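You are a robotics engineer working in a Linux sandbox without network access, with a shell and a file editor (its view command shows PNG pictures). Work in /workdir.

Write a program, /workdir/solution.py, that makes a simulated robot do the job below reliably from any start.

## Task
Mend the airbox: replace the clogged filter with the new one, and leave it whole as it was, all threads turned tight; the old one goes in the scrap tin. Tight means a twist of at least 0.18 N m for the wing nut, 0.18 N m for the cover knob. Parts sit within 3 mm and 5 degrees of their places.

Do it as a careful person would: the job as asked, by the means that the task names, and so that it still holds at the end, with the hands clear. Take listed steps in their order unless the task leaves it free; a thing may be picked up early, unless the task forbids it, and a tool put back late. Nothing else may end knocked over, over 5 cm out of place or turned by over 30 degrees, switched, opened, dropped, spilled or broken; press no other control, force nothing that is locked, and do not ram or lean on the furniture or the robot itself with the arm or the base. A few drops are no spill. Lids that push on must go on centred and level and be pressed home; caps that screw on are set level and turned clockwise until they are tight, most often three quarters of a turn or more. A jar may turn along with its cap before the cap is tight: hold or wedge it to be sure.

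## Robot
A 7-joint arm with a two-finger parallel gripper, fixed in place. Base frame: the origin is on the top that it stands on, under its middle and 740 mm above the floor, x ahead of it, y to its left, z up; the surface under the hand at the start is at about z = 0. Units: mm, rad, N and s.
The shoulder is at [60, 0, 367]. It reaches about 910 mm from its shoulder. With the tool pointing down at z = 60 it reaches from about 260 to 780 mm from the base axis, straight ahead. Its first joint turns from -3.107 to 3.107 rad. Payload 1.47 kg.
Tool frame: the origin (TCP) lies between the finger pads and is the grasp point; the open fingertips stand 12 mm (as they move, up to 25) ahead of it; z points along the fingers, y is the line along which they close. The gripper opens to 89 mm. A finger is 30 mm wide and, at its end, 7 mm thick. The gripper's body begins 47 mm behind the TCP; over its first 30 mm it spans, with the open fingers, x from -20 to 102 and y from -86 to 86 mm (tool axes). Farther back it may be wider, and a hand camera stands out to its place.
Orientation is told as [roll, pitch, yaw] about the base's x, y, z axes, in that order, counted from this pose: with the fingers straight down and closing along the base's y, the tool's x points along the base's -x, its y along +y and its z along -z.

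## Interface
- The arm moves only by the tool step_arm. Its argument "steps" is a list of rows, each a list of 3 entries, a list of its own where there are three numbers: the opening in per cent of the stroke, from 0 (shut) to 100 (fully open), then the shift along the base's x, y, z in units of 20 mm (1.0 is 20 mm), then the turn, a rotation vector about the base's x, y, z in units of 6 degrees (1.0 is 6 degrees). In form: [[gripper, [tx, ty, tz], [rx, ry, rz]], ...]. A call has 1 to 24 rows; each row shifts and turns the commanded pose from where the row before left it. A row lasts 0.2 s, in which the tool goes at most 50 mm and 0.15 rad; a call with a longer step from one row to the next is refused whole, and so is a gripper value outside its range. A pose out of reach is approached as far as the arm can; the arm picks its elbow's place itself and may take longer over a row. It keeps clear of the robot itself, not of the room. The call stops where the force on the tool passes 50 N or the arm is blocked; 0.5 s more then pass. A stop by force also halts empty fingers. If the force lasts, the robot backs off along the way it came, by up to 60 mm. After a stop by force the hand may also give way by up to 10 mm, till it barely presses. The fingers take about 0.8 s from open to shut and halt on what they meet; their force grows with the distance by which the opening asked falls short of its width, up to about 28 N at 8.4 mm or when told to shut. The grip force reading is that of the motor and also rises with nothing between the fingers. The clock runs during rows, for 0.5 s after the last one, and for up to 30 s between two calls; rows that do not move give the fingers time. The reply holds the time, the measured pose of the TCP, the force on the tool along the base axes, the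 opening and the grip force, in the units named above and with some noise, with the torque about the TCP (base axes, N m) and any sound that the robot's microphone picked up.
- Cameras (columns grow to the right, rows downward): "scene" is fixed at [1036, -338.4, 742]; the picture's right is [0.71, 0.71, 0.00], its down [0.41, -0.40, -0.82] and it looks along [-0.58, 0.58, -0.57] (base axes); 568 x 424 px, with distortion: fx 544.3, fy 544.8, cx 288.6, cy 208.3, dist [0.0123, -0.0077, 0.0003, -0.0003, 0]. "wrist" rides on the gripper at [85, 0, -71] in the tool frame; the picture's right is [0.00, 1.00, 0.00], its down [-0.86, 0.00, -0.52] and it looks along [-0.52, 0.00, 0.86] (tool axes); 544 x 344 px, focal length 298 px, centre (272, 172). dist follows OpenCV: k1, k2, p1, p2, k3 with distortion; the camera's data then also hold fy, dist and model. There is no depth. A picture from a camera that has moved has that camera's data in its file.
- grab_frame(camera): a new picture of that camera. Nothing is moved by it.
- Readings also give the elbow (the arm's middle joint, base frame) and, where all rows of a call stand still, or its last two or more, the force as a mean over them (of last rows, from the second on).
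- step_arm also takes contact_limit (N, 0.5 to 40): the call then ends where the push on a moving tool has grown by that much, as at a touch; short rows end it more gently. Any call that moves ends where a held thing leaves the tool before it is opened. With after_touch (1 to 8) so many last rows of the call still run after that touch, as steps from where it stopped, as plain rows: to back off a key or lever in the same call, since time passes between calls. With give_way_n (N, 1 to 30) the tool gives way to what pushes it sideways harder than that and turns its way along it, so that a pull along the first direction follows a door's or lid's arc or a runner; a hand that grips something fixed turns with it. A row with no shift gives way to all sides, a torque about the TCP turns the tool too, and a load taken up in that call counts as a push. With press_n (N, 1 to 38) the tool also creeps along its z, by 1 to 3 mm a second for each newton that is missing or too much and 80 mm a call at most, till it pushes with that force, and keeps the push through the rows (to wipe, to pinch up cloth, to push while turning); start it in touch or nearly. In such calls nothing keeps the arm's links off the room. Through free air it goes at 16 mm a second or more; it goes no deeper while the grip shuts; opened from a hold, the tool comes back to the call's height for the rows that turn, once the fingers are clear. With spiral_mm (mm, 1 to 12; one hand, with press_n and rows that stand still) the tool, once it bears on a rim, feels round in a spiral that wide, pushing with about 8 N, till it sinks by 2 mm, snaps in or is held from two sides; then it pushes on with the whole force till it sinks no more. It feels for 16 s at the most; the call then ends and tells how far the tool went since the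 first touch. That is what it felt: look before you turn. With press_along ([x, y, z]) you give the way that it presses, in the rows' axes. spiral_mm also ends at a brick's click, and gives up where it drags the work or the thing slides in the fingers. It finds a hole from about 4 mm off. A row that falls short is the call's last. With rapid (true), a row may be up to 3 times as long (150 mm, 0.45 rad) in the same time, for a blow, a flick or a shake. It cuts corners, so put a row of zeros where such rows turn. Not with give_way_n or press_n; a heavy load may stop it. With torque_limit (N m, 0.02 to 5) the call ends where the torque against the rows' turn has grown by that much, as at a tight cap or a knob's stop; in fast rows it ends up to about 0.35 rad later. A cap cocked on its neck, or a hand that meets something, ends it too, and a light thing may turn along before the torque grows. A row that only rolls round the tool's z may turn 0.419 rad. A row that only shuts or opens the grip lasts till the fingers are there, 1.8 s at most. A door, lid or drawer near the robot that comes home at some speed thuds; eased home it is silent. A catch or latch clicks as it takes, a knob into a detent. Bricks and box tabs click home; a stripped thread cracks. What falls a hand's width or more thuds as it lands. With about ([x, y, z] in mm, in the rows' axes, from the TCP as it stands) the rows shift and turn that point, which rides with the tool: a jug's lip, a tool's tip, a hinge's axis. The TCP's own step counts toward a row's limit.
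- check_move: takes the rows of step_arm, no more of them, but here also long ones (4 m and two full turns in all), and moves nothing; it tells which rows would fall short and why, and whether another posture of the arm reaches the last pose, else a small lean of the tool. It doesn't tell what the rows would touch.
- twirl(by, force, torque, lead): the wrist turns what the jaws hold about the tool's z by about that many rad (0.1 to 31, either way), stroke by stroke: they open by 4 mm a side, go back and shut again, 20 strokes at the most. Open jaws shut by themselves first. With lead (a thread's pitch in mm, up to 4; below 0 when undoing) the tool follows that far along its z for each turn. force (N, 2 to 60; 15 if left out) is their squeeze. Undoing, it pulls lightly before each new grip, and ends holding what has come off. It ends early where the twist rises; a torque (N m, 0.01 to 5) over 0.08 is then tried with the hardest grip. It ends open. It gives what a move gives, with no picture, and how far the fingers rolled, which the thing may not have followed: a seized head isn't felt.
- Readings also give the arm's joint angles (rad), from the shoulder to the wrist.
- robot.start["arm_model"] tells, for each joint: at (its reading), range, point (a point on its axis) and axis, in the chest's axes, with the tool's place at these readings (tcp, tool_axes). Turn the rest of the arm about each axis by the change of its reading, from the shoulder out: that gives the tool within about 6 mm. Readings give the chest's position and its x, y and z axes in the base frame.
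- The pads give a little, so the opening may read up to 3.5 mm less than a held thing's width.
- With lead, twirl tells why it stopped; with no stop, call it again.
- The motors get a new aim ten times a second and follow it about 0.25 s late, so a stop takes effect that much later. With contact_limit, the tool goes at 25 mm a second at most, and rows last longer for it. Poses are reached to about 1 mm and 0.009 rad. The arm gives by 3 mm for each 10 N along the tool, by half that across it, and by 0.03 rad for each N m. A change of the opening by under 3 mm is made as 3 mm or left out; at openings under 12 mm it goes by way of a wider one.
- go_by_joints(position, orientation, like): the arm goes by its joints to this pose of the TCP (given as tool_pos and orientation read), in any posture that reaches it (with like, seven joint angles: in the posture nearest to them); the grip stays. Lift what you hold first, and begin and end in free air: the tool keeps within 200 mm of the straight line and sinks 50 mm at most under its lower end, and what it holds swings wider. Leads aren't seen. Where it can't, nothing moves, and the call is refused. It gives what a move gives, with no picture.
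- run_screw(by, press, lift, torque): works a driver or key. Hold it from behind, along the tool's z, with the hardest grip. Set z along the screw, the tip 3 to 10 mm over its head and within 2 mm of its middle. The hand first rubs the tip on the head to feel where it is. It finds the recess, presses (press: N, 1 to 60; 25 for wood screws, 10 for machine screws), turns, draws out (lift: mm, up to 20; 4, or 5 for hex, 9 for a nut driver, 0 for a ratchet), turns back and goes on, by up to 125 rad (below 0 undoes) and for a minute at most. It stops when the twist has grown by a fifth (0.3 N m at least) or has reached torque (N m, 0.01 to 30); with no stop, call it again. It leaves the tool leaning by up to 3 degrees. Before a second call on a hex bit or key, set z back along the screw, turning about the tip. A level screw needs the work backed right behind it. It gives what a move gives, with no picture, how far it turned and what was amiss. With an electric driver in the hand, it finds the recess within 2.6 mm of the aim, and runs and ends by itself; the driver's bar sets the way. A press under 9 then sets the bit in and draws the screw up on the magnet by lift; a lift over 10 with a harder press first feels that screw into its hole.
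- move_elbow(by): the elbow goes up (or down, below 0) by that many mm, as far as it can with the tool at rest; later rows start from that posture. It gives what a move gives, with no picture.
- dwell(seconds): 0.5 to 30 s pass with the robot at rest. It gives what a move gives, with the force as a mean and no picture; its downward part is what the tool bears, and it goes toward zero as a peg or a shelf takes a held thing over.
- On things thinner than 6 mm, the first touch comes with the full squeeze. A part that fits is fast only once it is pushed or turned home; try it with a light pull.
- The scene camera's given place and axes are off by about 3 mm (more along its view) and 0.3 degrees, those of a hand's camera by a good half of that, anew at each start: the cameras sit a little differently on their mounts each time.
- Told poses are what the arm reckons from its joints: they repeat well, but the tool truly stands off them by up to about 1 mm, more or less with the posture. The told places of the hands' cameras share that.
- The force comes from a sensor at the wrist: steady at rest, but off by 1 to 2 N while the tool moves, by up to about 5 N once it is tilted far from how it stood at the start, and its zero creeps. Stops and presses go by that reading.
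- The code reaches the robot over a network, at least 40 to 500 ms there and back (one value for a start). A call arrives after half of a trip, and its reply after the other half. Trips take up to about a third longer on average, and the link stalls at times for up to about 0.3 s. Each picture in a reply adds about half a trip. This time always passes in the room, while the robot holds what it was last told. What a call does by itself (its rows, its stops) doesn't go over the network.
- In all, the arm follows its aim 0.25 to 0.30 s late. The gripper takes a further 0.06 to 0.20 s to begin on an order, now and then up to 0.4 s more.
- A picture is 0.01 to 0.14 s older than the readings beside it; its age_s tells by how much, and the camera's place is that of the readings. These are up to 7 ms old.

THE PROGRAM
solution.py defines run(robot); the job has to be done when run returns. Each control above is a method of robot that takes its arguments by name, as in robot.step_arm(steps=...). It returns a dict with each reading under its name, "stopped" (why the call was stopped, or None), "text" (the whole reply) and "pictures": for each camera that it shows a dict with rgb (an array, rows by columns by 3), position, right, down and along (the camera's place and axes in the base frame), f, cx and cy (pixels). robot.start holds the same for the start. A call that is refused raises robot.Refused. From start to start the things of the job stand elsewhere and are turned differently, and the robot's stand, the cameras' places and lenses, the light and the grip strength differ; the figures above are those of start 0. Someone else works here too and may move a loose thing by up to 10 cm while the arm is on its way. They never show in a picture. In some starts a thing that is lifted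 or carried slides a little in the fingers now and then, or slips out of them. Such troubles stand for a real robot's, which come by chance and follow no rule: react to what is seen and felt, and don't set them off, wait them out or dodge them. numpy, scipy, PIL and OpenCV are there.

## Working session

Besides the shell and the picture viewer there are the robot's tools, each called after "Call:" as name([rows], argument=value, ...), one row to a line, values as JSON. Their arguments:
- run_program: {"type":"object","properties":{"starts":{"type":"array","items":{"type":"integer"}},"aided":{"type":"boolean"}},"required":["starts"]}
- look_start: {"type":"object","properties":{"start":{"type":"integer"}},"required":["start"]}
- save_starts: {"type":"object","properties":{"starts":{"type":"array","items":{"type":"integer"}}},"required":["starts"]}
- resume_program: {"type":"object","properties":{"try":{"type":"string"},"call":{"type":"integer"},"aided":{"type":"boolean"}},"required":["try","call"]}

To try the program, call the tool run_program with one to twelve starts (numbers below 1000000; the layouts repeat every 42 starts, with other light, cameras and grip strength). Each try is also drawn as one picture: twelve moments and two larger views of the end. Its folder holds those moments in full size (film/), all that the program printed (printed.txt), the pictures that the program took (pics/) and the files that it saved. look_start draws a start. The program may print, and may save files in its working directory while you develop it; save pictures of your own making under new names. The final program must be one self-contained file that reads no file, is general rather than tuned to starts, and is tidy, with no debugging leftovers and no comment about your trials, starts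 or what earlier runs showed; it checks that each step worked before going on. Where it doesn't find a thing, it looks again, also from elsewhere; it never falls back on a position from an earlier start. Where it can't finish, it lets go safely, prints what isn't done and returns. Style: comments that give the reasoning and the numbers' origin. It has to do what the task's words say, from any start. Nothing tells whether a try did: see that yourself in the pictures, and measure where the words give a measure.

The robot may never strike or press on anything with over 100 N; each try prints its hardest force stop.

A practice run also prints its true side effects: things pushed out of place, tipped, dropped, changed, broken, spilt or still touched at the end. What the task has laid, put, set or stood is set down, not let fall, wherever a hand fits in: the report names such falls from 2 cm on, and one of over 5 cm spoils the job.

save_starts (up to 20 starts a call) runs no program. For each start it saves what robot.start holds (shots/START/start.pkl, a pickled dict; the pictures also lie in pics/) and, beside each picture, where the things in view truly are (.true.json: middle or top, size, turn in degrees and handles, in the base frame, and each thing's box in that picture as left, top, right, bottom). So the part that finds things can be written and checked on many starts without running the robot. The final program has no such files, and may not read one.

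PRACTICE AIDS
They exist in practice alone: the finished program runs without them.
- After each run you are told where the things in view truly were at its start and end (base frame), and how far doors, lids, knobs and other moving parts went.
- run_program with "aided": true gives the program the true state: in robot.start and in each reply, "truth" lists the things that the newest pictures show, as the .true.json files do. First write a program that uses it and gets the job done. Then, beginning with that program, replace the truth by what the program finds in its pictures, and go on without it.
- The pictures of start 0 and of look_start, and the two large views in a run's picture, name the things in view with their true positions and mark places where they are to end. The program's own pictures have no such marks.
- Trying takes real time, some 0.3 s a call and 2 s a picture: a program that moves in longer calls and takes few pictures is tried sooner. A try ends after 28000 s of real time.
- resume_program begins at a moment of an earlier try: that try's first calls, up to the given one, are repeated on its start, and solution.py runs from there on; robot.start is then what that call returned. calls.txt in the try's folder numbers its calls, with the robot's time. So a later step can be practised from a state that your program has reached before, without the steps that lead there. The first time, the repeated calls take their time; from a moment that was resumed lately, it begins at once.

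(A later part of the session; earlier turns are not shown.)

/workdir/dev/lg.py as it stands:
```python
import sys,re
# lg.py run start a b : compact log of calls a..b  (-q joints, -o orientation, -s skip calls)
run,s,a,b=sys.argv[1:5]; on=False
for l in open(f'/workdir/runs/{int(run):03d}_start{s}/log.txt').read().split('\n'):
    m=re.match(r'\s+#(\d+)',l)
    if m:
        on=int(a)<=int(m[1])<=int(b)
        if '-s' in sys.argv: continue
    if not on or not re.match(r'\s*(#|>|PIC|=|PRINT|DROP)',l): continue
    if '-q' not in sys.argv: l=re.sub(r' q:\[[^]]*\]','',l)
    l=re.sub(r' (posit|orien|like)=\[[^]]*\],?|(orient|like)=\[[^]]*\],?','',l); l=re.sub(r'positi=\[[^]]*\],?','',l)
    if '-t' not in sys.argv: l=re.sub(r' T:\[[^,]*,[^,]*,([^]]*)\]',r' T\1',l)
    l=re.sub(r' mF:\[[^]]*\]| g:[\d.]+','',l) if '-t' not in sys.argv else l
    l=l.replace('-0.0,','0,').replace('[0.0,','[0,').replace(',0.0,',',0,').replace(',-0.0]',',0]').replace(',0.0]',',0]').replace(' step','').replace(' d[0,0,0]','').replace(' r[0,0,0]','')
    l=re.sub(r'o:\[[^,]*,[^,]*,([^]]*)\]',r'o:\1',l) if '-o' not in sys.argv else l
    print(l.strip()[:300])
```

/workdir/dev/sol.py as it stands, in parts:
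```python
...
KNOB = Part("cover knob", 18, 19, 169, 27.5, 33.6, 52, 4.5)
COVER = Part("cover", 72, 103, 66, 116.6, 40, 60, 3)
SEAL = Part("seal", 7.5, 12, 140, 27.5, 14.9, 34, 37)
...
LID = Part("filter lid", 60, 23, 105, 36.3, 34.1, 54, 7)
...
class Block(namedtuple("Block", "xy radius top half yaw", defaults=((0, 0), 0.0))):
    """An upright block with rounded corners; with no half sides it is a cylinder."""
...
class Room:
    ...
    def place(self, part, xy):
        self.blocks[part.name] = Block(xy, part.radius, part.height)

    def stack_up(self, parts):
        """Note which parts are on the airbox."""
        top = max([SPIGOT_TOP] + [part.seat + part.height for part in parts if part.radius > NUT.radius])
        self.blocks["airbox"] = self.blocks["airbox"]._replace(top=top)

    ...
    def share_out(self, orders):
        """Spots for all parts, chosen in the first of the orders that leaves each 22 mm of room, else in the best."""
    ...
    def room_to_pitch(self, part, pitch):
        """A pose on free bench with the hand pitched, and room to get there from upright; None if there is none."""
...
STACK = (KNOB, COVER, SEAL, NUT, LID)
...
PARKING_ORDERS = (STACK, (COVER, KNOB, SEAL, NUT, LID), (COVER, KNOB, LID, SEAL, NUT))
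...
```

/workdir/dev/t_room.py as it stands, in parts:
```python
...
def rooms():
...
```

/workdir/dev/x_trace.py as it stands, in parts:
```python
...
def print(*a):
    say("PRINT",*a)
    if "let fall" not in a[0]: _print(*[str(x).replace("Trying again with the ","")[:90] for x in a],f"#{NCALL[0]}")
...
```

```bash
cd /workdir && grep -n "passed its limit" runs/045_start140/log.txt | cut -c1-250; python3 dev/lg.py 045 140 434 446 -o | cut -c1-220;  python3 dev/lg.py 045 140 872 886 -o | cut -c1-220
```

```text
804:  #682 1098 step n7 g67 d[0.0,0.0,-32.1] r[0.0,0.0,-0.0] contac=4 p:[294.4,214.4,52.8] o:[0.0,0.0,1.573] F:[0.5,0.3,-0.4] T:[-0.04,0.08,0.01] w:59.8 g:0.1 q:[0.67,0.284,0.042,2.763,-0.122,0.094,2.4] stops so far:1,the hardest at 50 N stopped in r
981:  #829 1302 step n7 g67 d[0.0,0.0,-31.8] r[0.0,0.0,0.0] contac=4 p:[294.1,211.8,50.8] o:[-0.006,0.002,1.569] F:[0.1,0.2,-1.0] T:[-0.05,0.06,0.0] w:59.8 g:0.0 q:[0.686,0.293,0.021,2.77,-0.134,0.077,2.414] stops so far:2,the hardest at 50 N stopped
#435 756 n2 g100 d[0,0,79.9]  p:[298.2,220.1,239.7] o:[-0.005,0,1.883] F:[0.7,0.4,-0.7] T0.0 w:88.9
#436 759 n10 g100 r[0,0,3.85]  p:[297.7,221.0,240.3] o:[0.002,0.002,-0.541] F:[0.3,0.2,-0.8] T-0.01 w:88.9
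#437 760 go_b   p:[297.8,221.5,240.5] o:[0.002,0.001,-0.543] F:[0.3,0.4,-0.7] T-0.01 w:88.9
#438 762 n1 g100 d[-5.7,2.0,-0.5] r[0,0,0.02]  p:[291.9,222.6,240.4] o:[0.003,0,-0.525] F:[0.2,0.4,-0.3] T-0.01 w:88.9
#439 763 n3 g100 d[0.1,0.3,-0.1] r[-0.18,-0.3,0]  p:[292.0,223.4,239.9] o:[0.002,-0.349,-0.525] F:[0.4,0.4,-1.0] T-0.03 w:88.9
#440 764 n1 g67  p:[291.9,223.5,239.9] o:[0.002,-0.349,-0.525] T-0.03 w:59.5
#441 770 n24 g67 d[0,0,-116.9] contac=4 p:[292.1,223.5,122.6] o:[0.002,-0.349,-0.525] F:[0.1,0.4,-0.8] T-0.02 w:59.5
#442 773 n13 g67 d[0,0,-63.3] contac=4 p:[292.2,223.2,92.4] o:[0.004,-0.349,-0.525] F:[0.3,-0.3,0.1] T-0.04 w:59.5 stopped in row 8:TOUCH
#443 774 n5 g67 d[0,0,147.6]  p:[291.2,223.9,240.1] o:[-0.002,-0.347,-0.522] F:[0.3,0.5,-0.6] T-0.03 w:59.5
PRINT Trying again with the cover knob: something is in the hand's way.
> make_ready cover knob #443
>> sight cover knob #443
>>> stand_up cover knob #443
#444 776 n2 g67 d[0,0,60.0]  p:[291.9,223.0,299.7] o:[-0.002,-0.349,-0.522] F:[0.5,0.5,-1.1] T-0.03 w:59.5
#445 778 n7 g67 d[87.9,67.7,0.1] r[0.1,0.33,0.48]  p:[380.4,291.3,300.4] o:[-0.004,0.005,-0.044] F:[0.4,0.3,-0.5] T0.0 w:59.5
#446 779 n1 g67 d[0,0,-0.1]  p:[380.2,291.2,299.9] o:[-0.002,0.003,-0.045] F:[0.4,0.2,-0.8] T0.0 w:59.5
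#872 1354 n2 g100 d[0,0,79.9]  p:[298.8,221.2,239.8] o:[-0.002,-0.002,1.885] F:[0.8,0.2,-0.3] T0.0 w:88.5 stops so far:2,the hardest at 50 N
#873 1356 n6 g100 r[0,0,2.28]  p:[298.4,221.0,239.5] o:[-0.004,-0.002,-2.109] F:[0.7,0.2,-0.8] T0.0 w:88.5 stops so far:2,the hardest at 50 N
#874 1358 go_b   p:[298.5,221.5,239.8] o:[-0.003,-0.004,-2.113] F:[0.7,0.2,-0.6] T0.01 w:88.5 stops so far:2,the hardest at 50 N
#875 1359 n1 g100 d[-0.3,7.7,0.2] r[0,0,0.02]  p:[297.7,228.3,239.3] o:[-0.003,-0.003,-2.093] F:[0.8,0,-0.7] T0.0 w:88.5 stops so far:2,the hardest at 50 N
#876 1360 n1 g100 d[0.1,0.3,0.2]  p:[297.9,229.5,239.3] o:[-0.003,-0.003,-2.093] F:[0.8,-0.1,-0.6] T0.0 w:88.5 stops so far:2,the hardest at 50 N
#877 1361 n1 g67  p:[298.1,229.2,240.2] o:[-0.004,0.005,-2.093] T0.0 w:59.5 stops so far:2,the hardest at 50 N
#878 1367 n24 g67 d[0,0,-119.2] contac=4 p:[298.3,228.9,119.3] o:[-0.004,0.005,-2.093] F:[0.8,0.3,-0.6] T0.01 w:59.5 stops so far:2,the hardest at 50 N
#879 1370 n13 g67 d[0,0,-64.6] contac=4 p:[298.3,228.9,54.8] o:[-0.004,0.005,-2.093] F:[0.8,0.4,-0.4] T0.01 w:59.5 stops so far:2,the hardest at 50 N
#880 1372 n1 g67 d[0.1,-0.1,0]  p:[298.1,228.7,54.8] o:[-0.004,0.005,-2.093] F:[0.9,0.3,-0.5] T0.0 w:59.5 stops so far:2,the hardest at 50 N
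#881 1373 n7 g67 d[0,0,-31.6] contac=4 p:[298.3,228.9,46.2] o:[-0.004,0.009,-2.093] F:[0.5,0.1,0.5] T0.01 w:59.5 stops so far:2,the hardest at 50 N stopped in row 4:TOUCH
#882 1375 n1 g0  p:[298.4,228.8,46.5] o:[-0.002,0.007,-2.093] T-0.01 w:0.0 stops so far:2,the hardest at 50 N
#883 1377 n1 g58  p:[298.5,228.9,46.9] o:[-0.002,0.004,-2.091] T0.02 w:51.4 stops so far:2,the hardest at 50 N
#884 1378 n2 g58 d[0,0,35.0]  p:[297.8,228.2,81.6] o:[-0.002,0.002,-2.093] F:[0.6,0.2,-0.8] T0.01 w:51.4 stops so far:2,the hardest at 50 N
PRINT Trying again with the cover knob: the fallen cover knob was missed.
> make_ready cover knob #884
>> sight cover knob #884
>>> stand_up cover knob #884
#885 1380 n5 g58 d[0,0,218.7]  p:[298.0,228.5,300.0] o:[0,0.005,-2.093] F:[1.0,0.1,-0.7] T0.0 w:51.4 stops so far:2,the hardest at 50 N
#886 1382 n6 g58 r[0,0,2.07]  p:[298.3,228.9,299.8] o:[0,0,-0.012] F:[0.6,0.3,-0.4] T0.0 w:51.4 stops so far:2,the hardest at 50 N
```

```bash
cd /workdir && python3 dev/lg.py 045 128 244 350 | grep -v "^PIC\|^=" | cut -c1-190 | awk 'NR<28 || (NR>75)'
```

```text
#244 358 n9 g0 r[0,0,3.14]  p:[478.4,238.4,160.6] o:0.002 F:[-2.0,-3.6,0.9] T-0.02 w:16.8
#245 359 n6 g0 d[0,0,9.0] contac=7 p:[478.4,238.4,160.6] o:0 F:[-3.0,-4.2,-0.1] T-0.01 w:16.8 stopped in row 4:TOUCH
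#246 362 n1 g60  p:[478.4,238.4,160.5] o:0 T0.01 w:52.6
#247 364 n9 g60 r[0,0,-3.14]  p:[478.9,238.9,160.8] o:3.138 F:[-0.5,-0.4,0.1] T0.01 w:52.6
#248 365 n1 g60 d[-0.1,0,0.4]  p:[479.3,239.2,160.8] o:-3.14 F:[-0.4,-0.3,0] T0.01 w:52.6
#249 366 n1 g0  p:[479.1,238.3,160.8] o:3.14 T0.01 w:16.8
#250 369 n9 g0 r[0,0,3.14]  p:[478.6,238.5,161.1] o:-0.002 F:[-2.3,-2.9,1.0] T-0.02 w:16.8
#251 370 n6 g0 d[0,0,9.0] contac=7 p:[478.6,238.5,161.1] o:0 F:[-3.5,-3.9,-0.1] T-0.02 w:16.8 stopped in row 4:TOUCH
#252 372 n1 g60  p:[478.5,238.4,161.0] o:0 T0.01 w:52.6
#253 375 n9 g60 r[0,0,-3.14]  p:[479.1,239.3,160.8] o:3.136 F:[-0.3,-0.4,0.1] T0.0 w:52.6
#254 376 n1 g60 d[-0.1,0,0.4]  p:[479.2,239.6,162.0] o:-3.142 F:[-0.5,-0.1,0] T0.01 w:52.6
#255 377 n1 g0  p:[479.0,238.5,162.0] o:3.14 T-0.02 w:16.8
#256 380 n9 g0 r[0,0,3.14]  p:[478.3,238.3,162.1] o:-0.003 F:[-3.2,-3.4,3.4] T-0.02 w:16.8
#257 381 n6 g0 d[0,0,9.0] contac=7 p:[478.3,238.3,162.1] o:-0.005 F:[-3.0,-3.8,-0.5] T-0.02 w:16.8 stopped in row 4:TOUCH
#258 383 n1 g60  p:[478.2,238.2,162.1] o:-0.005 T0.01 w:52.6
#259 386 n9 g60 r[0,0,-3.14]  p:[478.5,239.1,162.3] o:3.14 F:[-0.2,-0.1,0.1] T0.01 w:52.6
#260 386 n1 g60 d[0,-0.1,-0.1]  p:[478.7,239.1,162.7] o:-3.14 F:[-0.2,-0.2,0] T0.02 w:52.6
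#261 388 n1 g0  p:[479.0,238.4,162.4] o:-3.14 T-0.01 w:16.8
#262 390 n9 g0 r[0,0,3.14]  p:[479.1,238.7,162.2] o:0.003 F:[-2.4,-2.6,0.7] T0.01 w:16.8
#263 392 n6 g0 d[0,0,9.0] contac=7 p:[478.7,239.0,171.5] o:-0.003 F:[-0.3,-0.1,-0.2] T0.0 w:16.8
>> park #263
PRINT Trying again with the wing nut: it slipped out of the fingers.
> after_slip wing nut #263
#264 396 n1 g60  p:[479.7,239.8,210.7] o:-0.003 T0.01 w:52.3
DROP wing nut hand [480.0, 240.0, 210.0] fall 182 r 0 -> [480.0, 240.0, 145.0] tilt 0 moved 1 #267
> take_off wing nut #267
>> pick_up wing nut #267
PRINT Trying again with the wing nut: it slipped out of the fingers.
> after_slip wing nut #311
#312 457 n1 g60  p:[479.6,239.3,212.3] o:-0.037 T0.01 w:52.6
DROP wing nut hand [480.0, 239.0, 213.0] fall 185 r 0 -> [480.0, 240.0, 145.0] tilt 0 moved 1 #315
> take_off wing nut #315
>> pick_up wing nut #315
>>> unscrew wing nut #315
#316 461 n1 g60 d[0,0,27.2]  p:[479.5,238.9,239.8] o:-0.037 F:[-0.5,-0.6,0] T0.0 w:52.6
#317 462 n1 g60 d[-0.5,0.1,0.1] r[0,0,0.04]  p:[479.0,239.8,240.0] o:0.003 F:[-0.3,-0.3,0.1] T0.0 w:52.6
#318 463 go_b   p:[479.2,239.5,240.3] o:0.002 F:[-0.2,-0.1,0.4] T-0.01 w:52.6
#319 464 n1 g100  p:[479.1,239.7,240.3] o:0.002 T0.0 w:88.9
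#320 465 n1 g100 d[-0.1,-0.2,-27.8]  p:[479.4,239.6,212.3] o:0.002 F:[-0.5,-0.5,0.5] T0.0 w:88.9
#321 466 n1 g100  p:[479.2,239.6,212.2] o:0.002 T0.01 w:88.9
#323 467 n5 g100 r[0,0,-1.57]  p:[478.9,240.0,212.2] o:-1.576 F:[-0.2,-0.3,0.2] T0.01 w:88.9
#324 468 n1 g100  p:[478.9,239.7,212.1] o:-1.571 T0.0 w:88.9
#326 469 n1 g100 d[0,0,27.6]  p:[478.8,239.0,239.6] o:-1.571 F:[-0.1,-0.3,0.3] T0.02 w:88.9
#327 471 n6 g100 r[0,0,-2.22]  p:[478.8,239.1,240.2] o:2.494 F:[-0.5,-0.6,0.1] T0.01 w:88.9
#328 472 n1 g100 d[0,0,0.1]  p:[478.9,239.2,240.1] o:2.499 F:[-0.6,-0.2,0.1] T0.0 w:88.9
#329 473 n1 g60  p:[478.8,239.2,240.1] o:2.499 T0.01 w:52.6
#330 476 n11 g60 d[0,0,-52.0] contac=4 p:[478.9,239.3,188.0] o:2.499 F:[-0.6,-0.3,0.3] T0.01 w:52.6
#331 476 n1 g60 d[0.1,0,0]  p:[478.7,239.5,188.3] o:2.499 F:[-0.5,-0.3,0.4] T0.01 w:52.6
>>>> close_on wing nut #331
#332 479 n7 g60 d[0,0,-32.1] contac=4 p:[479.4,239.1,155.9] o:2.499 F:[-0.6,-0.1,0.2] T0.01 w:52.6
#333 480 n1 g0  p:[478.6,238.5,155.7] o:2.491 T-0.02 w:16.4
PRINT Trying again with the wing nut: it slipped out of the fingers.
> after_slip wing nut #333
#334 484 n1 g60  p:[487.3,217.6,154.7] o:-0.675 T0.02 w:55.8
DROP wing nut hand [487.0, 216.0, 153.0] fall 125 r 25 -> [480.0, 240.0, 145.0] tilt 0 moved 25 #337
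> take_off wing nut #337
>> sight wing nut #337
>>> stand_up wing nut #337
#338 488 n2 g60 d[0,0,86.9] r[0.01,-0.01,0]  p:[486.5,217.1,239.7] o:-0.679 F:[-0.2,-0.3,0] T0.01 w:53.0
#339 490 n2 g60 d[-35.1,35.1,0.1] r[0,0,-0.11]  p:[452.1,251.1,240.0] o:-0.789 F:[-0.3,-0.3,0.7] T0.01 w:53.0
#340 491 n1 g100  p:[452.1,251.1,240.1] o:-0.787 T0.01 w:88.9
#341 492 n1 g100  p:[452.1,251.1,240.1] o:-0.787 T0.0 w:88.9
#343 494 n3 g100 d[92.3,-60.2,0] r[0,0,0.02]  p:[544.3,191.5,239.9] o:-0.775 F:[-0.5,-0.3,0.2] T0.0 w:88.9
#344 495 n1 g100  p:[544.3,191.5,239.9] o:-0.775 T0.01 w:88.9
#345 496 n2 g100 d[0,0,-80.0]  p:[544.7,191.1,161.0] o:-0.766 F:[-0.3,-0.4,0.4] T0.0 w:88.9
#346 497 n1 g100  p:[544.6,191.2,160.9] o:-0.766 T0.0 w:88.9
#348 498 n2 g100 d[0,0,79.7]  p:[543.7,190.8,238.8] o:-0.766 F:[-1.0,-0.4,-0.4] T0.0 w:88.9
#349 500 n6 g100 r[0,0,-2.0]  p:[544.9,190.9,240.2] o:-2.77 F:[-0.2,-0.3,0.4] T0.0 w:88.9
#350 501 n1 g100 d[0.1,0.1,0.4]  p:[545.1,191.0,240.1] o:-2.765 F:[-0.3,-0.3,0.3] T0.0 w:88.9
```

```bash
cd /workdir && python3 dev/lg.py 045 128 264 338 -q | grep -v "^PIC\|^=" | cut -c1-210 | sed -E 's/ F:\[[^]]*\]//'; sed -n 262,268p runs/045_start128/calls.txt | cut -c1-300;  sed -n 333,342p runs/045_start128/calls.txt | cut -c1-400
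```

```text
#264 396 n1 g60  p:[479.7,239.8,210.7] o:-0.003 T0.01 w:52.3 q:[0.017,0.23,0.517,2.147,-0.157,0.801,-2.505]
DROP wing nut hand [480.0, 240.0, 210.0] fall 182 r 0 -> [480.0, 240.0, 145.0] tilt 0 moved 1 #267
> take_off wing nut #267
>> pick_up wing nut #267
>>> unscrew wing nut #267
#268 399 n1 g60 d[0,0,29.8]  p:[479.2,239.4,240.4] o:-0.003 T0.02 w:52.3 q:[0.003,0.171,0.532,2.122,-0.112,0.874,-2.538]
#269 400 n1 g60 d[-0.3,-0.2,-0.1]  p:[479.4,239.3,240.2] o:-0.003 T0.01 w:52.3 q:[0.003,0.173,0.531,2.121,-0.113,0.876,-2.536]
#270 401 go_b   p:[479.5,238.9,240.1] o:-0.003 T0.01 w:52.3 q:[0.384,0.152,0.138,2.122,-0.024,0.871,-2.602]
#271 403 n1 g100  p:[479.7,238.8,239.8] o:-0.003 T0.01 w:88.5 q:[0.382,0.152,0.14,2.122,-0.024,0.871,-2.602]
#272 404 n1 g100 d[-0.4,0.4,-27.6]  p:[478.9,240.0,212.8] o:-0.003 T0.01 w:88.5 q:[0.382,0.199,0.141,2.15,-0.037,0.798,-2.592]
#273 404 n1 g100  p:[478.6,239.7,212.6] o:-0.003 T0.01 w:88.5 q:[0.382,0.197,0.141,2.152,-0.037,0.796,-2.592]
#275 406 n5 g100 r[0,0,-1.57]  p:[478.5,239.3,212.3] o:-1.574 T0.02 w:88.5 q:[0.508,0.195,0.01,2.152,-0.002,0.796,-1.047]
#276 407 n1 g100  p:[478.4,239.4,212.4] o:-1.569 T0.01 w:88.5 q:[0.508,0.195,0.012,2.154,-0.002,0.796,-1.052]
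#278 408 n1 g100 d[0,0,27.4]  p:[478.4,239.2,239.9] o:-1.569 T0.01 w:88.5 q:[0.504,0.148,0.016,2.126,-0.002,0.869,-1.052]
#279 410 n6 g100 r[0,0,-1.95]  p:[479.0,239.9,240.1] o:2.759 T0.01 w:88.5 q:[0.616,0.152,-0.099,2.122,0.021,0.873,0.887]
#280 410 n1 g100 d[0.3,-0.1,0]  p:[479.0,239.9,240.1] o:2.759 T0.01 w:88.5 q:[0.616,0.152,-0.099,2.122,0.021,0.873,0.887]
#281 412 n1 g60  p:[479.0,239.8,240.0] o:2.759 T0.01 w:52.3 q:[0.616,0.152,-0.099,2.122,0.021,0.873,0.887]
#282 414 n11 g60 d[0,0,-52.0] contac=4 p:[479.4,239.7,188.3] o:2.759 T0.01 w:52.3 q:[0.677,0.246,-0.162,2.168,0.061,0.735,0.859]
#283 415 n1 g60 d[0,-0.2,0]  p:[479.4,239.7,188.4] o:2.759 T0.01 w:52.3 q:[0.677,0.246,-0.162,2.168,0.061,0.733,0.859]
>>>> close_on wing nut #283
#284 417 n7 g60 d[0,0,-32.1] contac=4 p:[479.6,239.4,155.6] o:2.758 T0.01 w:52.3 q:[0.668,0.316,-0.152,2.185,0.079,0.649,0.845]
#285 419 n1 g0  p:[478.2,238.5,156.0] o:2.758 T-0.01 w:16.8 q:[0.672,0.309,-0.154,2.196,0.075,0.641,0.848]
#286 421 n9 g0 r[0,0,3.14]  p:[474.3,240.2,156.2] o:-0.375 T-0.03 w:16.4 q:[0.15,0.326,0.377,2.19,-0.185,0.665,-2.11]
#287 423 n6 g0 d[0,0,9.0] contac=7 p:[475.4,240.0,161.8] o:-0.377 T0.0 w:16.4 q:[0.145,0.316,0.382,2.185,-0.176,0.679,-2.117]
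>> park #287
PRINT Trying again with the wing nut: it slipped out of the fingers.
> after_slip wing nut #287
#288 426 n1 g60  p:[479.0,238.9,185.5] o:-0.386 T0.01 w:52.6 q:[0.133,0.267,0.393,2.169,-0.147,0.733,-2.133]
DROP wing nut hand [479.0, 239.0, 185.0] fall 157 r 1 -> [480.0, 240.0, 145.0] tilt 0 moved 2 #291
> take_off wing nut #291
>> pick_up wing nut #291
>>> unscrew wing nut #291
#292 430 n2 g60 d[0,0,55.0]  p:[478.4,237.8,240.0] o:-0.386 T0.01 w:52.6 q:[0.11,0.159,0.417,2.128,-0.079,0.873,-2.182]
#293 431 n1 g60 d[0.5,1.0,0] r[0,0,0.12]  p:[479.3,239.6,240.6] o:-0.262 T0.01 w:52.6 q:[0.103,0.164,0.428,2.121,-0.086,0.876,-2.3]
#294 432 go_b   p:[479.1,239.4,240.4] o:-0.264 T0.0 w:52.6 q:[0.461,0.15,0.059,2.122,-0.005,0.873,-2.356]
#295 433 n1 g100  p:[479.2,239.3,240.3] o:-0.264 T0.0 w:88.9 q:[0.459,0.15,0.061,2.122,-0.007,0.873,-2.356]
#296 434 n1 g100 d[0,-0.1,-27.9]  p:[479.5,239.8,213.2] o:-0.264 T0.01 w:88.9 q:[0.457,0.197,0.063,2.147,-0.012,0.801,-2.351]
#297 435 n1 g100  p:[479.2,239.7,212.8] o:-0.264 T0.01 w:88.9 q:[0.457,0.197,0.063,2.15,-0.012,0.799,-2.351]
#299 437 n5 g100 r[0,0,-1.57]  p:[478.8,239.5,212.6] o:-1.834 T0.01 w:88.9 q:[0.579,0.194,-0.063,2.155,0.017,0.792,-0.801]
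#300 438 n1 g100  p:[479.1,239.5,212.5] o:-1.831 T0.01 w:88.9 q:[0.579,0.195,-0.061,2.154,0.017,0.792,-0.805]
#302 438 n1 g100 d[0,0,27.3]  p:[479.2,239.8,240.3] o:-1.831 T0.01 w:88.9 q:[0.578,0.148,-0.059,2.126,0.012,0.866,-0.801]
#303 440 n4 g100 r[0,0,-1.34]  p:[479.6,240.0,240.1] o:3.109 T0.01 w:88.9 q:[0.651,0.152,-0.136,2.121,0.026,0.871,0.532]
#304 441 n1 g100 d[-0.1,-0.2,-0.1]  p:[479.6,239.9,240.1] o:3.11 T0.01 w:88.9 q:[0.651,0.152,-0.136,2.121,0.024,0.871,0.532]
#305 442 n1 g60  p:[479.6,239.9,240.0] o:3.11 T0.01 w:52.6 q:[0.651,0.152,-0.136,2.121,0.026,0.871,0.532]
#306 445 n11 g60 d[0,0,-52.0] contac=4 p:[478.8,239.3,188.2] o:3.109 T0.0 w:52.6 q:[0.717,0.246,-0.202,2.171,0.072,0.733,0.501]
#307 446 n1 g60 d[-0.1,-0.2,0]  p:[478.9,239.3,188.6] o:3.109 T0.01 w:52.6 q:[0.717,0.246,-0.202,2.171,0.072,0.733,0.501]
>>>> close_on wing nut #307
#308 448 n7 g60 d[0,0,-32.2] contac=4 p:[479.2,238.4,155.9] o:3.109 T0.01 w:52.6 q:[0.707,0.316,-0.19,2.187,0.094,0.649,0.483]
#309 449 n1 g0  p:[479.0,238.2,155.7] o:3.107 T0.01 w:16.8 q:[0.705,0.312,-0.19,2.194,0.096,0.639,0.483]
#310 451 n9 g0 r[0,0,3.14]  p:[474.6,238.7,156.1] o:-0.026 T-0.03 w:16.4 q:[0.218,0.316,0.305,2.196,-0.152,0.658,-2.484]
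#311 453 n6 g0 d[0,0,9.0] contac=7 p:[475.4,239.0,162.3] o:-0.028 T-0.01 w:16.4 q:[0.215,0.305,0.311,2.189,-0.147,0.674,-2.489]
>> park #311
PRINT Trying again with the wing nut: it slipped out of the fingers.
> after_slip wing nut #311
#312 457 n1 g60  p:[479.6,239.3,212.3] o:-0.037 T0.01 w:52.6 q:[0.195,0.206,0.332,2.152,-0.094,0.796,-2.519]
DROP wing nut hand [480.0, 239.0, 213.0] fall 185 r 0 -> [480.0, 240.0, 145.0] tilt 0 moved 1 #315
> take_off wing nut #315
>> pick_up wing nut #315
>>> unscrew wing nut #315
#316 461 n1 g60 d[0,0,27.2]  p:[479.5,238.9,239.8] o:-0.037 T0.0 w:52.6 q:[0.188,0.157,0.34,2.126,-0.068,0.867,-2.536]
#317 462 n1 g60 d[-0.5,0.1,0.1] r[0,0,0.04]  p:[479.0,239.8,240.0] o:0.003 T0.0 w:52.6 q:[0.185,0.157,0.344,2.126,-0.068,0.869,-2.574]
#318 463 go_b   p:[479.2,239.5,240.3] o:0.002 T-0.01 w:52.6 q:[0.48,0.147,0.038,2.126,-0.005,0.867,-2.621]
#319 464 n1 g100  p:[479.1,239.7,240.3] o:0.002 T0.0 w:88.9 q:[0.478,0.147,0.042,2.126,-0.007,0.866,-2.62]
#320 465 n1 g100 d[-0.1,-0.2,-27.8]  p:[479.4,239.6,212.3] o:0.002 T0.0 w:88.9 q:[0.476,0.195,0.044,2.154,-0.01,0.792,-2.618]
#321 466 n1 g100  p:[479.2,239.6,212.2] o:0.002 T0.01 w:88.9 q:[0.476,0.194,0.044,2.155,-0.01,0.791,-2.618]
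#323 467 n5 g100 r[0,0,-1.57]  p:[478.9,240.0,212.2] o:-1.576 T0.01 w:88.9 q:[0.597,0.197,-0.079,2.15,0.017,0.798,-1.058]
#324 468 n1 g100  p:[478.9,239.7,212.1] o:-1.571 T0.0 w:88.9 q:[0.597,0.197,-0.077,2.15,0.017,0.798,-1.063]
#326 469 n1 g100 d[0,0,27.6]  p:[478.8,239.0,239.6] o:-1.571 T0.02 w:88.9 q:[0.593,0.15,-0.075,2.124,0.012,0.871,-1.059]
#327 471 n6 g100 r[0,0,-2.22]  p:[478.8,239.1,240.2] o:2.494 T0.01 w:88.9 q:[0.714,0.148,-0.201,2.128,0.037,0.867,1.14]
#328 472 n1 g100 d[0,0,0.1]  p:[478.9,239.2,240.1] o:2.499 T0.0 w:88.9 q:[0.714,0.15,-0.199,2.128,0.037,0.867,1.134]
#329 473 n1 g60  p:[478.8,239.2,240.1] o:2.499 T0.01 w:52.6 q:[0.714,0.15,-0.199,2.128,0.037,0.867,1.134]
#330 476 n11 g60 d[0,0,-52.0] contac=4 p:[478.9,239.3,188.0] o:2.499 T0.01 w:52.6 q:[0.777,0.25,-0.262,2.171,0.094,0.731,1.094]
#331 476 n1 g60 d[0.1,0,0]  p:[478.7,239.5,188.3] o:2.499 T0.01 w:52.6 q:[0.777,0.248,-0.262,2.173,0.093,0.73,1.094]
>>>> close_on wing nut #331
#332 479 n7 g60 d[0,0,-32.1] contac=4 p:[479.4,239.1,155.9] o:2.499 T0.01 w:52.6 q:[0.763,0.319,-0.246,2.187,0.124,0.648,1.073]
#333 480 n1 g0  p:[478.6,238.5,155.7] o:2.491 T-0.02 w:16.4 q:[0.764,0.318,-0.248,2.189,0.122,0.649,1.08]
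PRINT Trying again with the wing nut: it slipped out of the fingers.
> after_slip wing nut #333
#334 484 n1 g60  p:[487.3,217.6,154.7] o:-0.675 T0.02 w:55.8 q:[0.258,0.314,0.216,2.196,-0.122,0.651,-1.904]
DROP wing nut hand [487.0, 216.0, 153.0] fall 125 r 25 -> [480.0, 240.0, 145.0] tilt 0 moved 25 #337
> take_off wing nut #337
>> sight wing nut #337
>>> stand_up wing nut #337
#338 488 n2 g60 d[0,0,86.9] r[0.01,-0.01,0]  p:[486.5,217.1,239.7] o:-0.679 T0.01 w:53.0 q:[0.23,0.14,0.248,2.142,-0.049,0.862,-1.957]
262 390.3 s step_arm
263 392.1 s step_arm
264 394.3 s step_arm
265 395.7 s step_arm
266 398.2 s dwell
267 398.3 s grab_frame
268 398.4 s grab_frame
333 475.7 s step_arm
334 476.5 s step_arm
335 478.6 s step_arm
336 479.9 s step_arm
337 482.8 s step_arm
338 484.4 s step_arm
339 487.2 s dwell
340 487.3 s grab_frame
341 487.4 s grab_frame
342 488.5 s step_arm
```

```bash
cd /workdir && grep -E "^ +#(284|285|286|287|308|309|310|311|332|333|334) " runs/045_start128/log.txt | cut -c1-260 | sed -E 's/ q:\[[^]]*\]//'; grep -H "^DROP" runs/0{27,28,29,30,31,33,34,36,37,39,45}_start*/log.txt 2>/dev/null | grep -v "fall 4[0-9] " | sed 's/runs.//; s/.log.txt:DROP//' | cut -c1-150
```

```text
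  #284 417 step n7 g60 d[0.0,0.0,-32.1] r[0.0,-0.0,-0.0] contac=4 p:[479.6,239.4,155.6] o:[0.002,-0.003,2.758] F:[-0.4,-0.3,0.2] T:[0.06,-0.06,0.01] w:52.3 g:0.1
  #285 419 step n1 g0 d[0.0,0.0,0.0] r[0.0,0.0,0.0]  p:[478.2,238.5,156.0] o:[0.0,0.002,2.758] mF:[-1.74,-1.44,1.03] T:[0.05,-0.06,-0.01] w:16.8 g:28.0
  #286 421 step n9 g0 d[0.0,0.0,0.0] r[0.0,0.0,3.14]  p:[474.3,240.2,156.2] o:[-0.005,0.01,-0.375] F:[-10.5,-1.6,3.8] T:[-0.04,0.06,-0.03] w:16.4 g:27.6
  #287 423 step n6 g0 d[0.0,0.0,9.0] r[0.0,0.0,0.0] contac=7 p:[475.4,240.0,161.8] o:[-0.004,0.01,-0.377] F:[-6.1,-0.7,-2.1] T:[0.05,0.04,0.0] w:16.4 g:27.9
  #308 448 step n7 g60 d[0.0,0.0,-32.2] r[0.0,-0.0,-0.0] contac=4 p:[479.2,238.4,155.9] o:[0.004,-0.002,3.109] F:[-0.5,-0.2,0.2] T:[0.06,-0.07,0.01] w:52.6 g:0.0
  #309 449 step n1 g0 d[0.0,0.0,0.0] r[0.0,0.0,0.0]  p:[479.0,238.2,155.7] o:[-0.002,0.004,3.107] mF:[0.23,-1.27,0.47] T:[-0.03,-0.02,0.01] w:16.8 g:28.0
  #310 451 step n9 g0 d[0.0,0.0,0.0] r[0.0,0.0,3.14]  p:[474.6,238.7,156.1] o:[-0.003,0.009,-0.026] F:[-8.8,-3.8,4.5] T:[0.01,0.04,-0.03] w:16.4 g:27.8
  #311 453 step n6 g0 d[0.0,0.0,9.0] r[0.0,0.0,0.0] contac=7 p:[475.4,239.0,162.3] o:[-0.003,0.007,-0.028] F:[-4.2,-1.9,-2.0] T:[0.04,0.02,-0.01] w:16.4 g:28.0
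  #332 479 step n7 g60 d[0.0,0.0,-32.1] r[0.0,0.0,-0.0] contac=4 p:[479.4,239.1,155.9] o:[0.002,0.002,2.499] F:[-0.6,-0.1,0.2] T:[0.05,-0.08,0.01] w:52.6 g:0.0
  #333 480 step n1 g0 d[0.0,0.0,0.0] r[0.0,0.0,0.0]  p:[478.6,238.5,155.7] o:[0.003,0.002,2.491] mF:[-1.5,-1.18,0.75] T:[0.03,-0.02,-0.02] w:16.4 g:28.0
  #334 484 step n1 g60 d[0.0,0.0,0.0] r[0.0,0.0,0.0]  p:[487.3,217.6,154.7] o:[-0.009,-0.004,-0.675] mF:[-8.03,-8.68,4.79] T:[0.08,-0.07,0.02] w:55.8 g:0.5
031_start0 cover hand [480.0, 240.0, 221.0] fall 104 r 0 -> [480.0, 239.0, 117.0] tilt 0 moved 1 #252
033_start13 cover knob hand [260.0, 341.0, 90.0] fall 62 r 177 -> [244.0, 429.0, 10.0] tilt 180 moved 90 #98
033_start13 seal hand [580.0, 131.0, 117.0] fall 90 r 220 -> [555.0, 141.0, 6.0] tilt 180 moved 27 #263
033_start13 wing nut hand [200.0, 391.0, 118.0] fall 90 r 250 -> [200.0, 392.0, 10.0] tilt 0 moved 1 #413
033_start13 wing nut hand [404.0, 323.0, 168.0] fall 140 r 41 -> [403.0, 324.0, 124.0] tilt 0 moved 2 #598
033_start13 seal hand [430.0, 331.0, 167.0] fall 140 r 40 -> [430.0, 329.0, 120.0] tilt 180 moved 2 #835
033_start14 cover knob hand [439.0, 120.0, 128.0] fall 100 r 180 -> [465.0, 207.0, 10.0] tilt 180 moved 91 #91
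033_start14 seal hand [520.0, 161.0, 129.0] fall 101 r 191 -> [520.0, 161.0, 6.0] tilt 0 moved 1 #235
033_start14 wing nut hand [509.0, 91.0, 87.0] fall 59 r 238 -> [509.0, 92.0, 10.0] tilt 0 moved 1 #393
033_start14 wing nut hand [378.0, 292.0, 213.0] fall 185 r 2 -> [380.0, 290.0, 145.0] tilt 0 moved 3 #572
033_start14 seal hand [371.0, 325.0, 167.0] fall 140 r 35 -> [371.0, 325.0, 120.0] tilt 0 moved 0 #781
033_start18 cover knob hand [321.0, -360.0, 105.0] fall 77 r 173 -> [321.0, -360.0, 10.0] tilt 0 moved 0 #94
033_start18 seal hand [331.0, -291.0, 94.0] fall 67 r 243 -> [329.0, -290.0, 6.0] tilt 0 moved 2 #174
033_start18 wing nut hand [391.0, -261.0, 115.0] fall 87 r 288 -> [390.0, -261.0, 10.0] tilt 0 moved 1 #323
033_start18 filter lid hand [31.0, -381.0, 138.0] fall 102 r 300 -> [30.0, -383.0, 12.0] tilt 0 moved 2 #454
033_start18 wing nut hand [328.0, -515.0, 168.0] fall 140 r 40 -> [327.0, -514.0, 124.0] tilt 0 moved 1 #522
033_start18 wing nut hand [78.0, -393.0, 224.0] fall 196 r 254 -> [115.0, -412.0, 10.0] tilt 0 moved 42 #585
033_start18 wing nut hand [115.0, -412.0, 225.0] fall 197 r 212 -> [115.0, -413.0, 10.0] tilt 0 moved 1 #636
033_start18 seal hand [257.0, -524.0, 168.0] fall 140 r 35 -> [257.0, -524.0, 120.0] tilt 0 moved 0 #809
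033_start18 cover hand [294.0, -527.0, 198.0] fall 82 r 5 -> [291.0, -529.0, 120.0] tilt 3 moved 4 #946
033_start19 cover knob hand [438.0, 110.0, 80.0] fall 53 r 180 -> [458.0, 174.0, 10.0] tilt 180 moved 67 #92
033_start19 seal hand [218.0, 360.0, 97.0] fall 70 r 222 -> [226.0, 372.0, 8.0] tilt 90 moved 14 #255
033_start19 wing nut hand [158.0, 380.0, 86.0] fall 58 r 285 -> [158.0, 380.0, 10.0] tilt 0 moved 0 #447
033_start19 wing nut hand [427.0, 292.0, 214.0] fall 186 r 2 -> [430.0, 290.0, 145.0] tilt 0 moved 4 #630
033_start19 seal hand [430.0, 326.0, 167.0] fall 140 r 35 -> [432.0, 323.0, 120.0] tilt 0 moved 3 #823
033_start22 cover knob hand [450.0, 71.0, 91.0] fall 63 r 172 -> [451.0, 72.0, 10.0] tilt 0 moved 1 #92
033_start22 seal hand [540.0, 71.0, 135.0] fall 107 r 180 -> [531.0, 62.0, 6.0] tilt 0 moved 13 #173
033_start22 wing nut hand [611.0, 80.0, 109.0] fall 81 r 207 -> [610.0, 80.0, 10.0] tilt 0 moved 1 #316
033_start22 wing nut hand [460.0, 275.0, 168.0] fall 140 r 40 -> [464.0, 277.0, 124.0] tilt 0 moved 4 #528
033_start22 seal hand [481.0, 239.0, 212.0] fall 185 r 2 -> [481.0, 239.0, 181.0] tilt 24 moved 1 #762
033_start23 cover knob hand [501.0, 91.0, 95.0] fall 67 r 193 -> [551.0, 86.0, 10.0] tilt 180 moved 50 #94
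033_start23 seal hand [461.0, 20.0, 128.0] fall 100 r 235 -> [460.0, 35.0, 8.0] tilt 90 moved 15 #260
033_start23 wing nut hand [570.0, 50.0, 106.0] fall 78 r 269 -> [571.0, 50.0, 10.0] tilt 0 moved 1 #449
033_start23 wing nut hand [360.0, 269.0, 168.0] fall 140 r 35 -> [361.0, 269.0, 124.0] tilt 0 moved 1 #626
033_start23 seal hand [387.0, 281.0, 168.0] fall 140 r 41 -> [386.0, 280.0, 120.0] tilt 0 moved 2 #849
033_start24 cover knob hand [320.0, 311.0, 113.0] fall 86 r 175 -> [354.0, 260.0, 10.0] tilt 0 moved 61 #93
033_start24 seal hand [341.0, 381.0, 91.0] fall 64 r 198 -> [340.0, 380.0, 6.0] tilt 0 moved 1 #228
033_start24 wing nut hand [272.0, 372.0, 99.0] fall 71 r 247 -> [273.0, 371.0, 10.0] tilt 0 moved 1 #409
033_start24 wing nut hand [464.0, 272.0, 168.0] fall 140 r 35 -> [462.0, 271.0, 125.0] tilt 16 moved 2 #585
033_start24 seal hand [480.0, 238.0, 212.0] fall 184 r 3 -> [499.0, 218.0, 121.0] tilt 90 moved 28 #862
033_start26 cover knob hand [30.0, 400.0, 116.0] fall 88 r 179 -> [-33.0, 467.0, 10.0] tilt 180 moved 92 #94
033_start26 cover knob hand [-31.0, 468.0, 224.0] fall 197 r 206 -> [-29.0, 477.0, 10.0] tilt 180 moved 10 #129
033_start26 cover knob hand [460.0, 397.0, 186.0] fall 158 r 311 -> [466.0, 411.0, 10.0] tilt 0 moved 15 #260
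033_start26 seal hand [80.0, 369.0, 119.0] fall 91 r 167 -> [79.0, 369.0, 6.0] tilt 0 moved 2 #344
033_start26 wing nut hand [-18.0, 370.0, 78.0] fall 50 r 235 -> [-19.0, 369.0, 10.0] tilt 0 moved 1 #490
033_start26 wing nut hand [168.0, 510.0, 212.0] fall 184 r 2 -> [170.0, 509.0, 145.0] tilt 0 moved 2 #680
033_start26 seal hand [192.0, 476.0, 167.0] fall 140 r 40 -> [192.0, 475.0, 120.0] tilt 0 moved 1 #893
033_start28 cover knob hand [450.0, 51.0, 134.0] fall 106 r 203 -> [364.0, 83.0, 17.0] tilt 90 moved 92 #93
033_start28 seal hand [499.0, 1.0, 110.0] fall 83 r 268 -> [641.0, 69.0, 8.0] tilt 90 moved 157 #223
033_start28 wing nut hand [570.0, 11.0, 112.0] fall 84 r 298 -> [570.0, 10.0, 10.0] tilt 0 moved 1 #456
033_start9 cover knob hand [439.0, 111.0, 104.0] fall 76 r 180 -> [485.0, 191.0, 10.0] tilt 180 moved 92 #91
033_start9 seal hand [550.0, 151.0, 90.0] fall 62 r 185 -> [550.0, 151.0, 6.0] tilt 0 moved 1 #255
033_start9 wing nut hand [250.0, 381.0, 96.0] fall 68 r 201 -> [250.0, 381.0, 10.0] tilt 0 moved 1 #404
033_start9 wing nut hand [408.0, 318.0, 168.0] fall 140 r 35 -> [407.0, 319.0, 124.0] tilt 0 moved 1 #628
033_start9 seal hand [430.0, 289.0, 212.0] fall 185 r 2 -> [425.0, 249.0, 120.0] tilt 0 moved 40 #843
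034_start29 filter lid hand [510.0, -60.0, 153.0] fall 116 r 326 -> [505.0, -59.0, 12.0] tilt 0 moved 5 #336
034_start43 filter lid hand [100.0, -540.0, 233.0] fall 197 r 210 -> [61.0, -521.0, 12.0] tilt 0 moved 43 #311
034_start44 cover hand [591.0, 38.0, 304.0] fall 187 r 229 -> [568.0, 38.0, 51.0] tilt 0 moved 23 #470
034_start49 new filter hand [122.0, 410.0, 243.0] fall 197 r 109 -> [72.0, 423.0, 54.0] tilt 42 moved 52 #291
034_start53 filter lid hand [161.0, 411.0, 235.0] fall 198 r 279 -> [152.0, 443.0, 12.0] tilt 0 moved 33 #243
034_start53 filter lid hand [152.0, 442.0, 138.0] fall 102 r 305 -> [155.0, 441.0, 12.0] tilt 0 moved 3 #260
034_start55 filter lid hand [580.0, 22.0, 201.0] fall 165 r 308 -> [578.0, 19.0, 12.0] tilt 0 moved 3 #316
036_start58 cover knob hand [439.0, 112.0, 225.0] fall 197 r 179 -> [435.0, 145.0, 10.0] tilt 0 moved 34 #87
036_start59 cover hand [600.0, 69.0, 233.0] fall 116 r 251 -> [598.0, 70.0, 51.0] tilt 0 moved 3 #105
037_start58 cover hand [238.0, 411.0, 315.0] fall 198 r 226 -> [239.0, 411.0, 51.0] tilt 0 moved 1 #103
037_start58 new filter hand [246.0, 198.0, 178.0] fall 132 r 206 -> [249.0, 245.0, 23.0] tilt 0 moved 48 #311
037_start58 filter lid hand [468.0, 1.0, 195.0] fall 158 r 293 -> [468.0, 12.0, 12.0] tilt 0 moved 11 #354
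037_start58 cover knob hand [438.0, 112.0, 224.0] fall 196 r 179 -> [379.0, -74.0, 10.0] tilt 180 moved 195 #570
037_start58 cover knob hand [511.0, -0.0, 224.0] fall 197 r 302 -> [428.0, -40.0, 10.0] tilt 180 moved 92 #702
037_start58 cover knob hand [512.0, -2.0, 224.0] fall 197 r 303 -> [477.0, -30.0, 10.0] tilt 180 moved 45 #835
037_start58 cover knob hand [479.0, -30.0, 225.0] fall 197 r 325 -> [476.0, -44.0, 10.0] tilt 180 moved 14 #873
037_start87 wing nut hand [530.0, 102.0, 225.0] fall 197 r 196 -> [529.0, 101.0, 10.0] tilt 0 moved 1 #344
039_start92 seal hand [740.0, 110.0, 50.0] fall 23 r 291 -> [741.0, 111.0, 6.0] tilt 0 moved 1 #132
039_start96 clogged filter hand [494.0, 20.0, 263.0] fall 217 r 249 -> [448.0, 1.0, 57.0] tilt 90 moved 49 #277
045_start126 cover knob hand [539.0, -60.0, 58.0] fall 31 r 306 -> [545.0, -50.0, 17.0] tilt 90 moved 12 #403
045_start128 wing nut hand [480.0, 240.0, 210.0] fall 182 r 0 -> [480.0, 240.0, 145.0] tilt 0 moved 1 #267
045_start128 wing nut hand [479.0, 239.0, 185.0] fall 157 r 1 -> [480.0, 240.0, 145.0] tilt 0 moved 2 #291
045_start128 wing nut hand [480.0, 239.0, 213.0] fall 185 r 0 -> [480.0, 240.0, 145.0] tilt 0 moved 1 #315
045_start128 wing nut hand [487.0, 216.0, 153.0] fall 125 r 25 -> [480.0, 240.0, 145.0] tilt 0 moved 25 #337
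045_start136 filter lid hand [227.0, 360.0, 233.0] fall 197 r 196 -> [234.0, 327.0, 12.0] tilt 0 moved 34 #453
045_start140 cover hand [333.0, 94.0, 314.0] fall 198 r 202 -> [307.0, 112.0, 51.0] tilt 0 moved 31 #152
```

```bash
cd /workdir && for a in "14 572" "19 630" "26 680"; do set -- $a; echo == $1; python3 dev/lg.py 033 $1 $(($2+12)) $(($2+32)) | grep -A7 "close_on" | head -9 | cut -c1-170; done; echo; python3 dev/lg.py 045 128 634 680 | grep -A12 "close_on" | head -24 | cut -c1-170; grep -B1 -A1 "wing_scores" runs/045_start128/log.txt | grep "wing_scores\|PIC" | sed -E 's/.*(wing nut:[^t]*t[0-9]+).*/\1/' | head -40 | cut -c1-100 | tr '\n' ' '
```

```text
== 14
== 19
== 26

>>>> close_on wing nut #649
#650 810 n7 g60 d[0,0,-32.0] contac=4 p:[478.9,239.3,155.5] o:2.723 F:[0,0,-0.5] T0.02 w:52.6
#651 812 n1 g0  p:[478.5,238.5,155.7] o:2.723 T0.01 w:16.8
#652 814 n9 g0 r[0,0,3.14]  p:[474.5,240.3,156.5] o:-0.412 F:[-9.0,-1.8,4.9] T-0.03 w:16.4
#653 816 n6 g0 d[0,0,9.0] contac=7 p:[475.7,240.0,163.2] o:-0.414 F:[-4.0,0.1,-2.0] T0.01 w:16.4
>> park #653
#654 819 n13 g0 d[0,0,62.3] contac=15 p:[479.0,239.5,227.5] o:-0.421 F:[-0.5,0.1,-0.5] T0.02 w:16.4
#655 822 n10 g0 d[-29.9,-289.9,0] r[0,0,-0.37]  p:[449.1,-50.4,227.6] o:-0.785 F:[-0.3,0,-0.4] T0.02 w:16.4
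>>> set_down #655
#656 823 n5 g0 d[0,-0.1,-146.5]  p:[449.2,-50.9,81.0] o:-0.784 F:[-0.2,0.1,-0.2] T0.01 w:16.4
#657 826 n9 g0 d[0,0,-45.0] contac=4 p:[449.6,-50.8,36.2] o:-0.784 F:[-0.4,0.2,-0.6] T0.02 w:16.4
#658 828 n18 g0 d[0,0,-26.0] contac=3 p:[449.5,-50.6,25.2] o:-0.784 F:[-0.6,0.2,0.1] T0.02 w:16.4 stopped in row 10:TOUCH
#659 830 n1 g60  p:[449.4,-50.6,25.1] o:-0.784 T0.02 w:53.4
--
>>> close_on filter lid #666
#667 843 n7 g61 d[0,0,-31.8] contac=4 p:[478.6,238.4,141.1] o:-0.783 F:[-0.5,-0.1,-0.3] T0.02 w:53.4
#668 844 n1 g0  p:[478.7,238.5,141.3] o:-0.791 T0.0 w:32.8
>> park #668
#669 848 n19 g0 d[0,0,92.5] contac=15 p:[478.2,239.3,234.1] o:-0.791 F:[-0.4,0.3,-1.3] T0.02 w:32.8
#670 850 n4 g0 r[0,0,-1.44]  p:[478.6,238.9,234.5] o:-2.229 F:[-0.8,-0.1,-1.3] T0.03 w:32.8
#671 853 n10 g0 d[-269.8,120.1,0] r[0,0,0.66]  p:[208.3,358.4,234.6] o:-1.574 F:[-0.4,0,-1.0] T0.01 w:32.8
#672 854 go_b   p:[208.6,358.5,234.5] o:-1.576 F:[-0.3,0.1,-1.1] T0.01 w:32.8
>>> set_down #672
#673 855 n5 g0 d[0.5,0.8,-145.2] r[0,0,0.01]  p:[209.2,359.8,89.3] o:-1.566 F:[-0.5,0.1,-1.1] T0.02 w:32.8
wing nut:[480, 240, 138]y0t0    = wing_scores (0.7, 1) wing nut:[480, 240, 138]y0t0    = wing_scores (0.29, 1) wing nut:[480, 240, 138]y0t0    = wing_scores (0.59, 0) wing nut:[480, 240, 138]y0t0    = wing_scores (0.69, 177) wing nut:[480, 240, 145]y162t0    = wing_scores (0.28, 156) wing nut:[480, 240, 145]y162t0    = wing_scores (0.53, 161) wing nut:[480, 240, 145]y-5t0    = wing_scores (0.32, 178) wing nut:[480, 240, 145]y-5t0    = wing_scores (0.53, 159) wing nut:[480, 240, 145]y154t0    = wing_scores (0.22, 147) wing nut:[480, 240, 145]y154t0    = wing_scores (0.52, 140) wing nut:[480, 240, 145]y154t0    = wing_scores (0.22, 156) wing nut:[480, 240, 145]y154t0    = wing_scores (0.54, 135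) wing nut:[455, -53, 10]y-60t0    = wing_scores (0.44, 115) wing nut:[480, 240, 137]y-92t0    = wing_scores (0.62, 87) wing nut:[480, 240, 137]y-92t0    = wing_scores (0.87, 88) 
```

```bash
cd /workdir
cat > dev/t_goal.py <<'E'
from t_room import *
hb=sol.hand_balls
def old(width): return hb(width)[hb(width)[:,0]>-40]
for name,R,f in (('old',430,old),('new',410,hb)):
    sol.BENCH_RADIUS=R; sol.hand_balls=f; out=[]
    for s,room in rooms():
        room.blocks['stud']=Block(room.axis,5,188); sp=room.share_out(PARKING_ORDERS); r=''
        for parked in ([],[KNOB,COVER,SEAL],list(STACK)):
            for p in parked: room.place(p,sp[p])
            if parked: room.stack_up([LID])
            if len(parked)==5: del room.blocks['new filter']
            r+=''.join(c if room.room_to_pitch(KNOB,p) else '-' for c,p in zip('ab78X',(-0.5,-0.35,0.7,0.85,1.0)))+' '
        out.append(f'{s}: {r}')
    print(name,*[o for o in out if '-' in o],sep='\n')
E
cd dev && time OMP_NUM_THREADS=1 python3 t_goal.py
```

```text
old
2: ab78X ab78- ab78- 
26: ab78X ab78- ab78- 
new
2: ab78X ab78- ab78- 
4: ab78X ab78X ab78- 
7: ab78X ab78X ab78- 
10: ab78X ab78- ab78- 
13: ab78X ab78X ab78- 
17: ab78X ab78- ab78- 
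26: ab78X ab78- ab78- 
29: ab78X ab78X ab78- 
real	2m21.221s
user	2m20.792s
sys	0m0.352s
```

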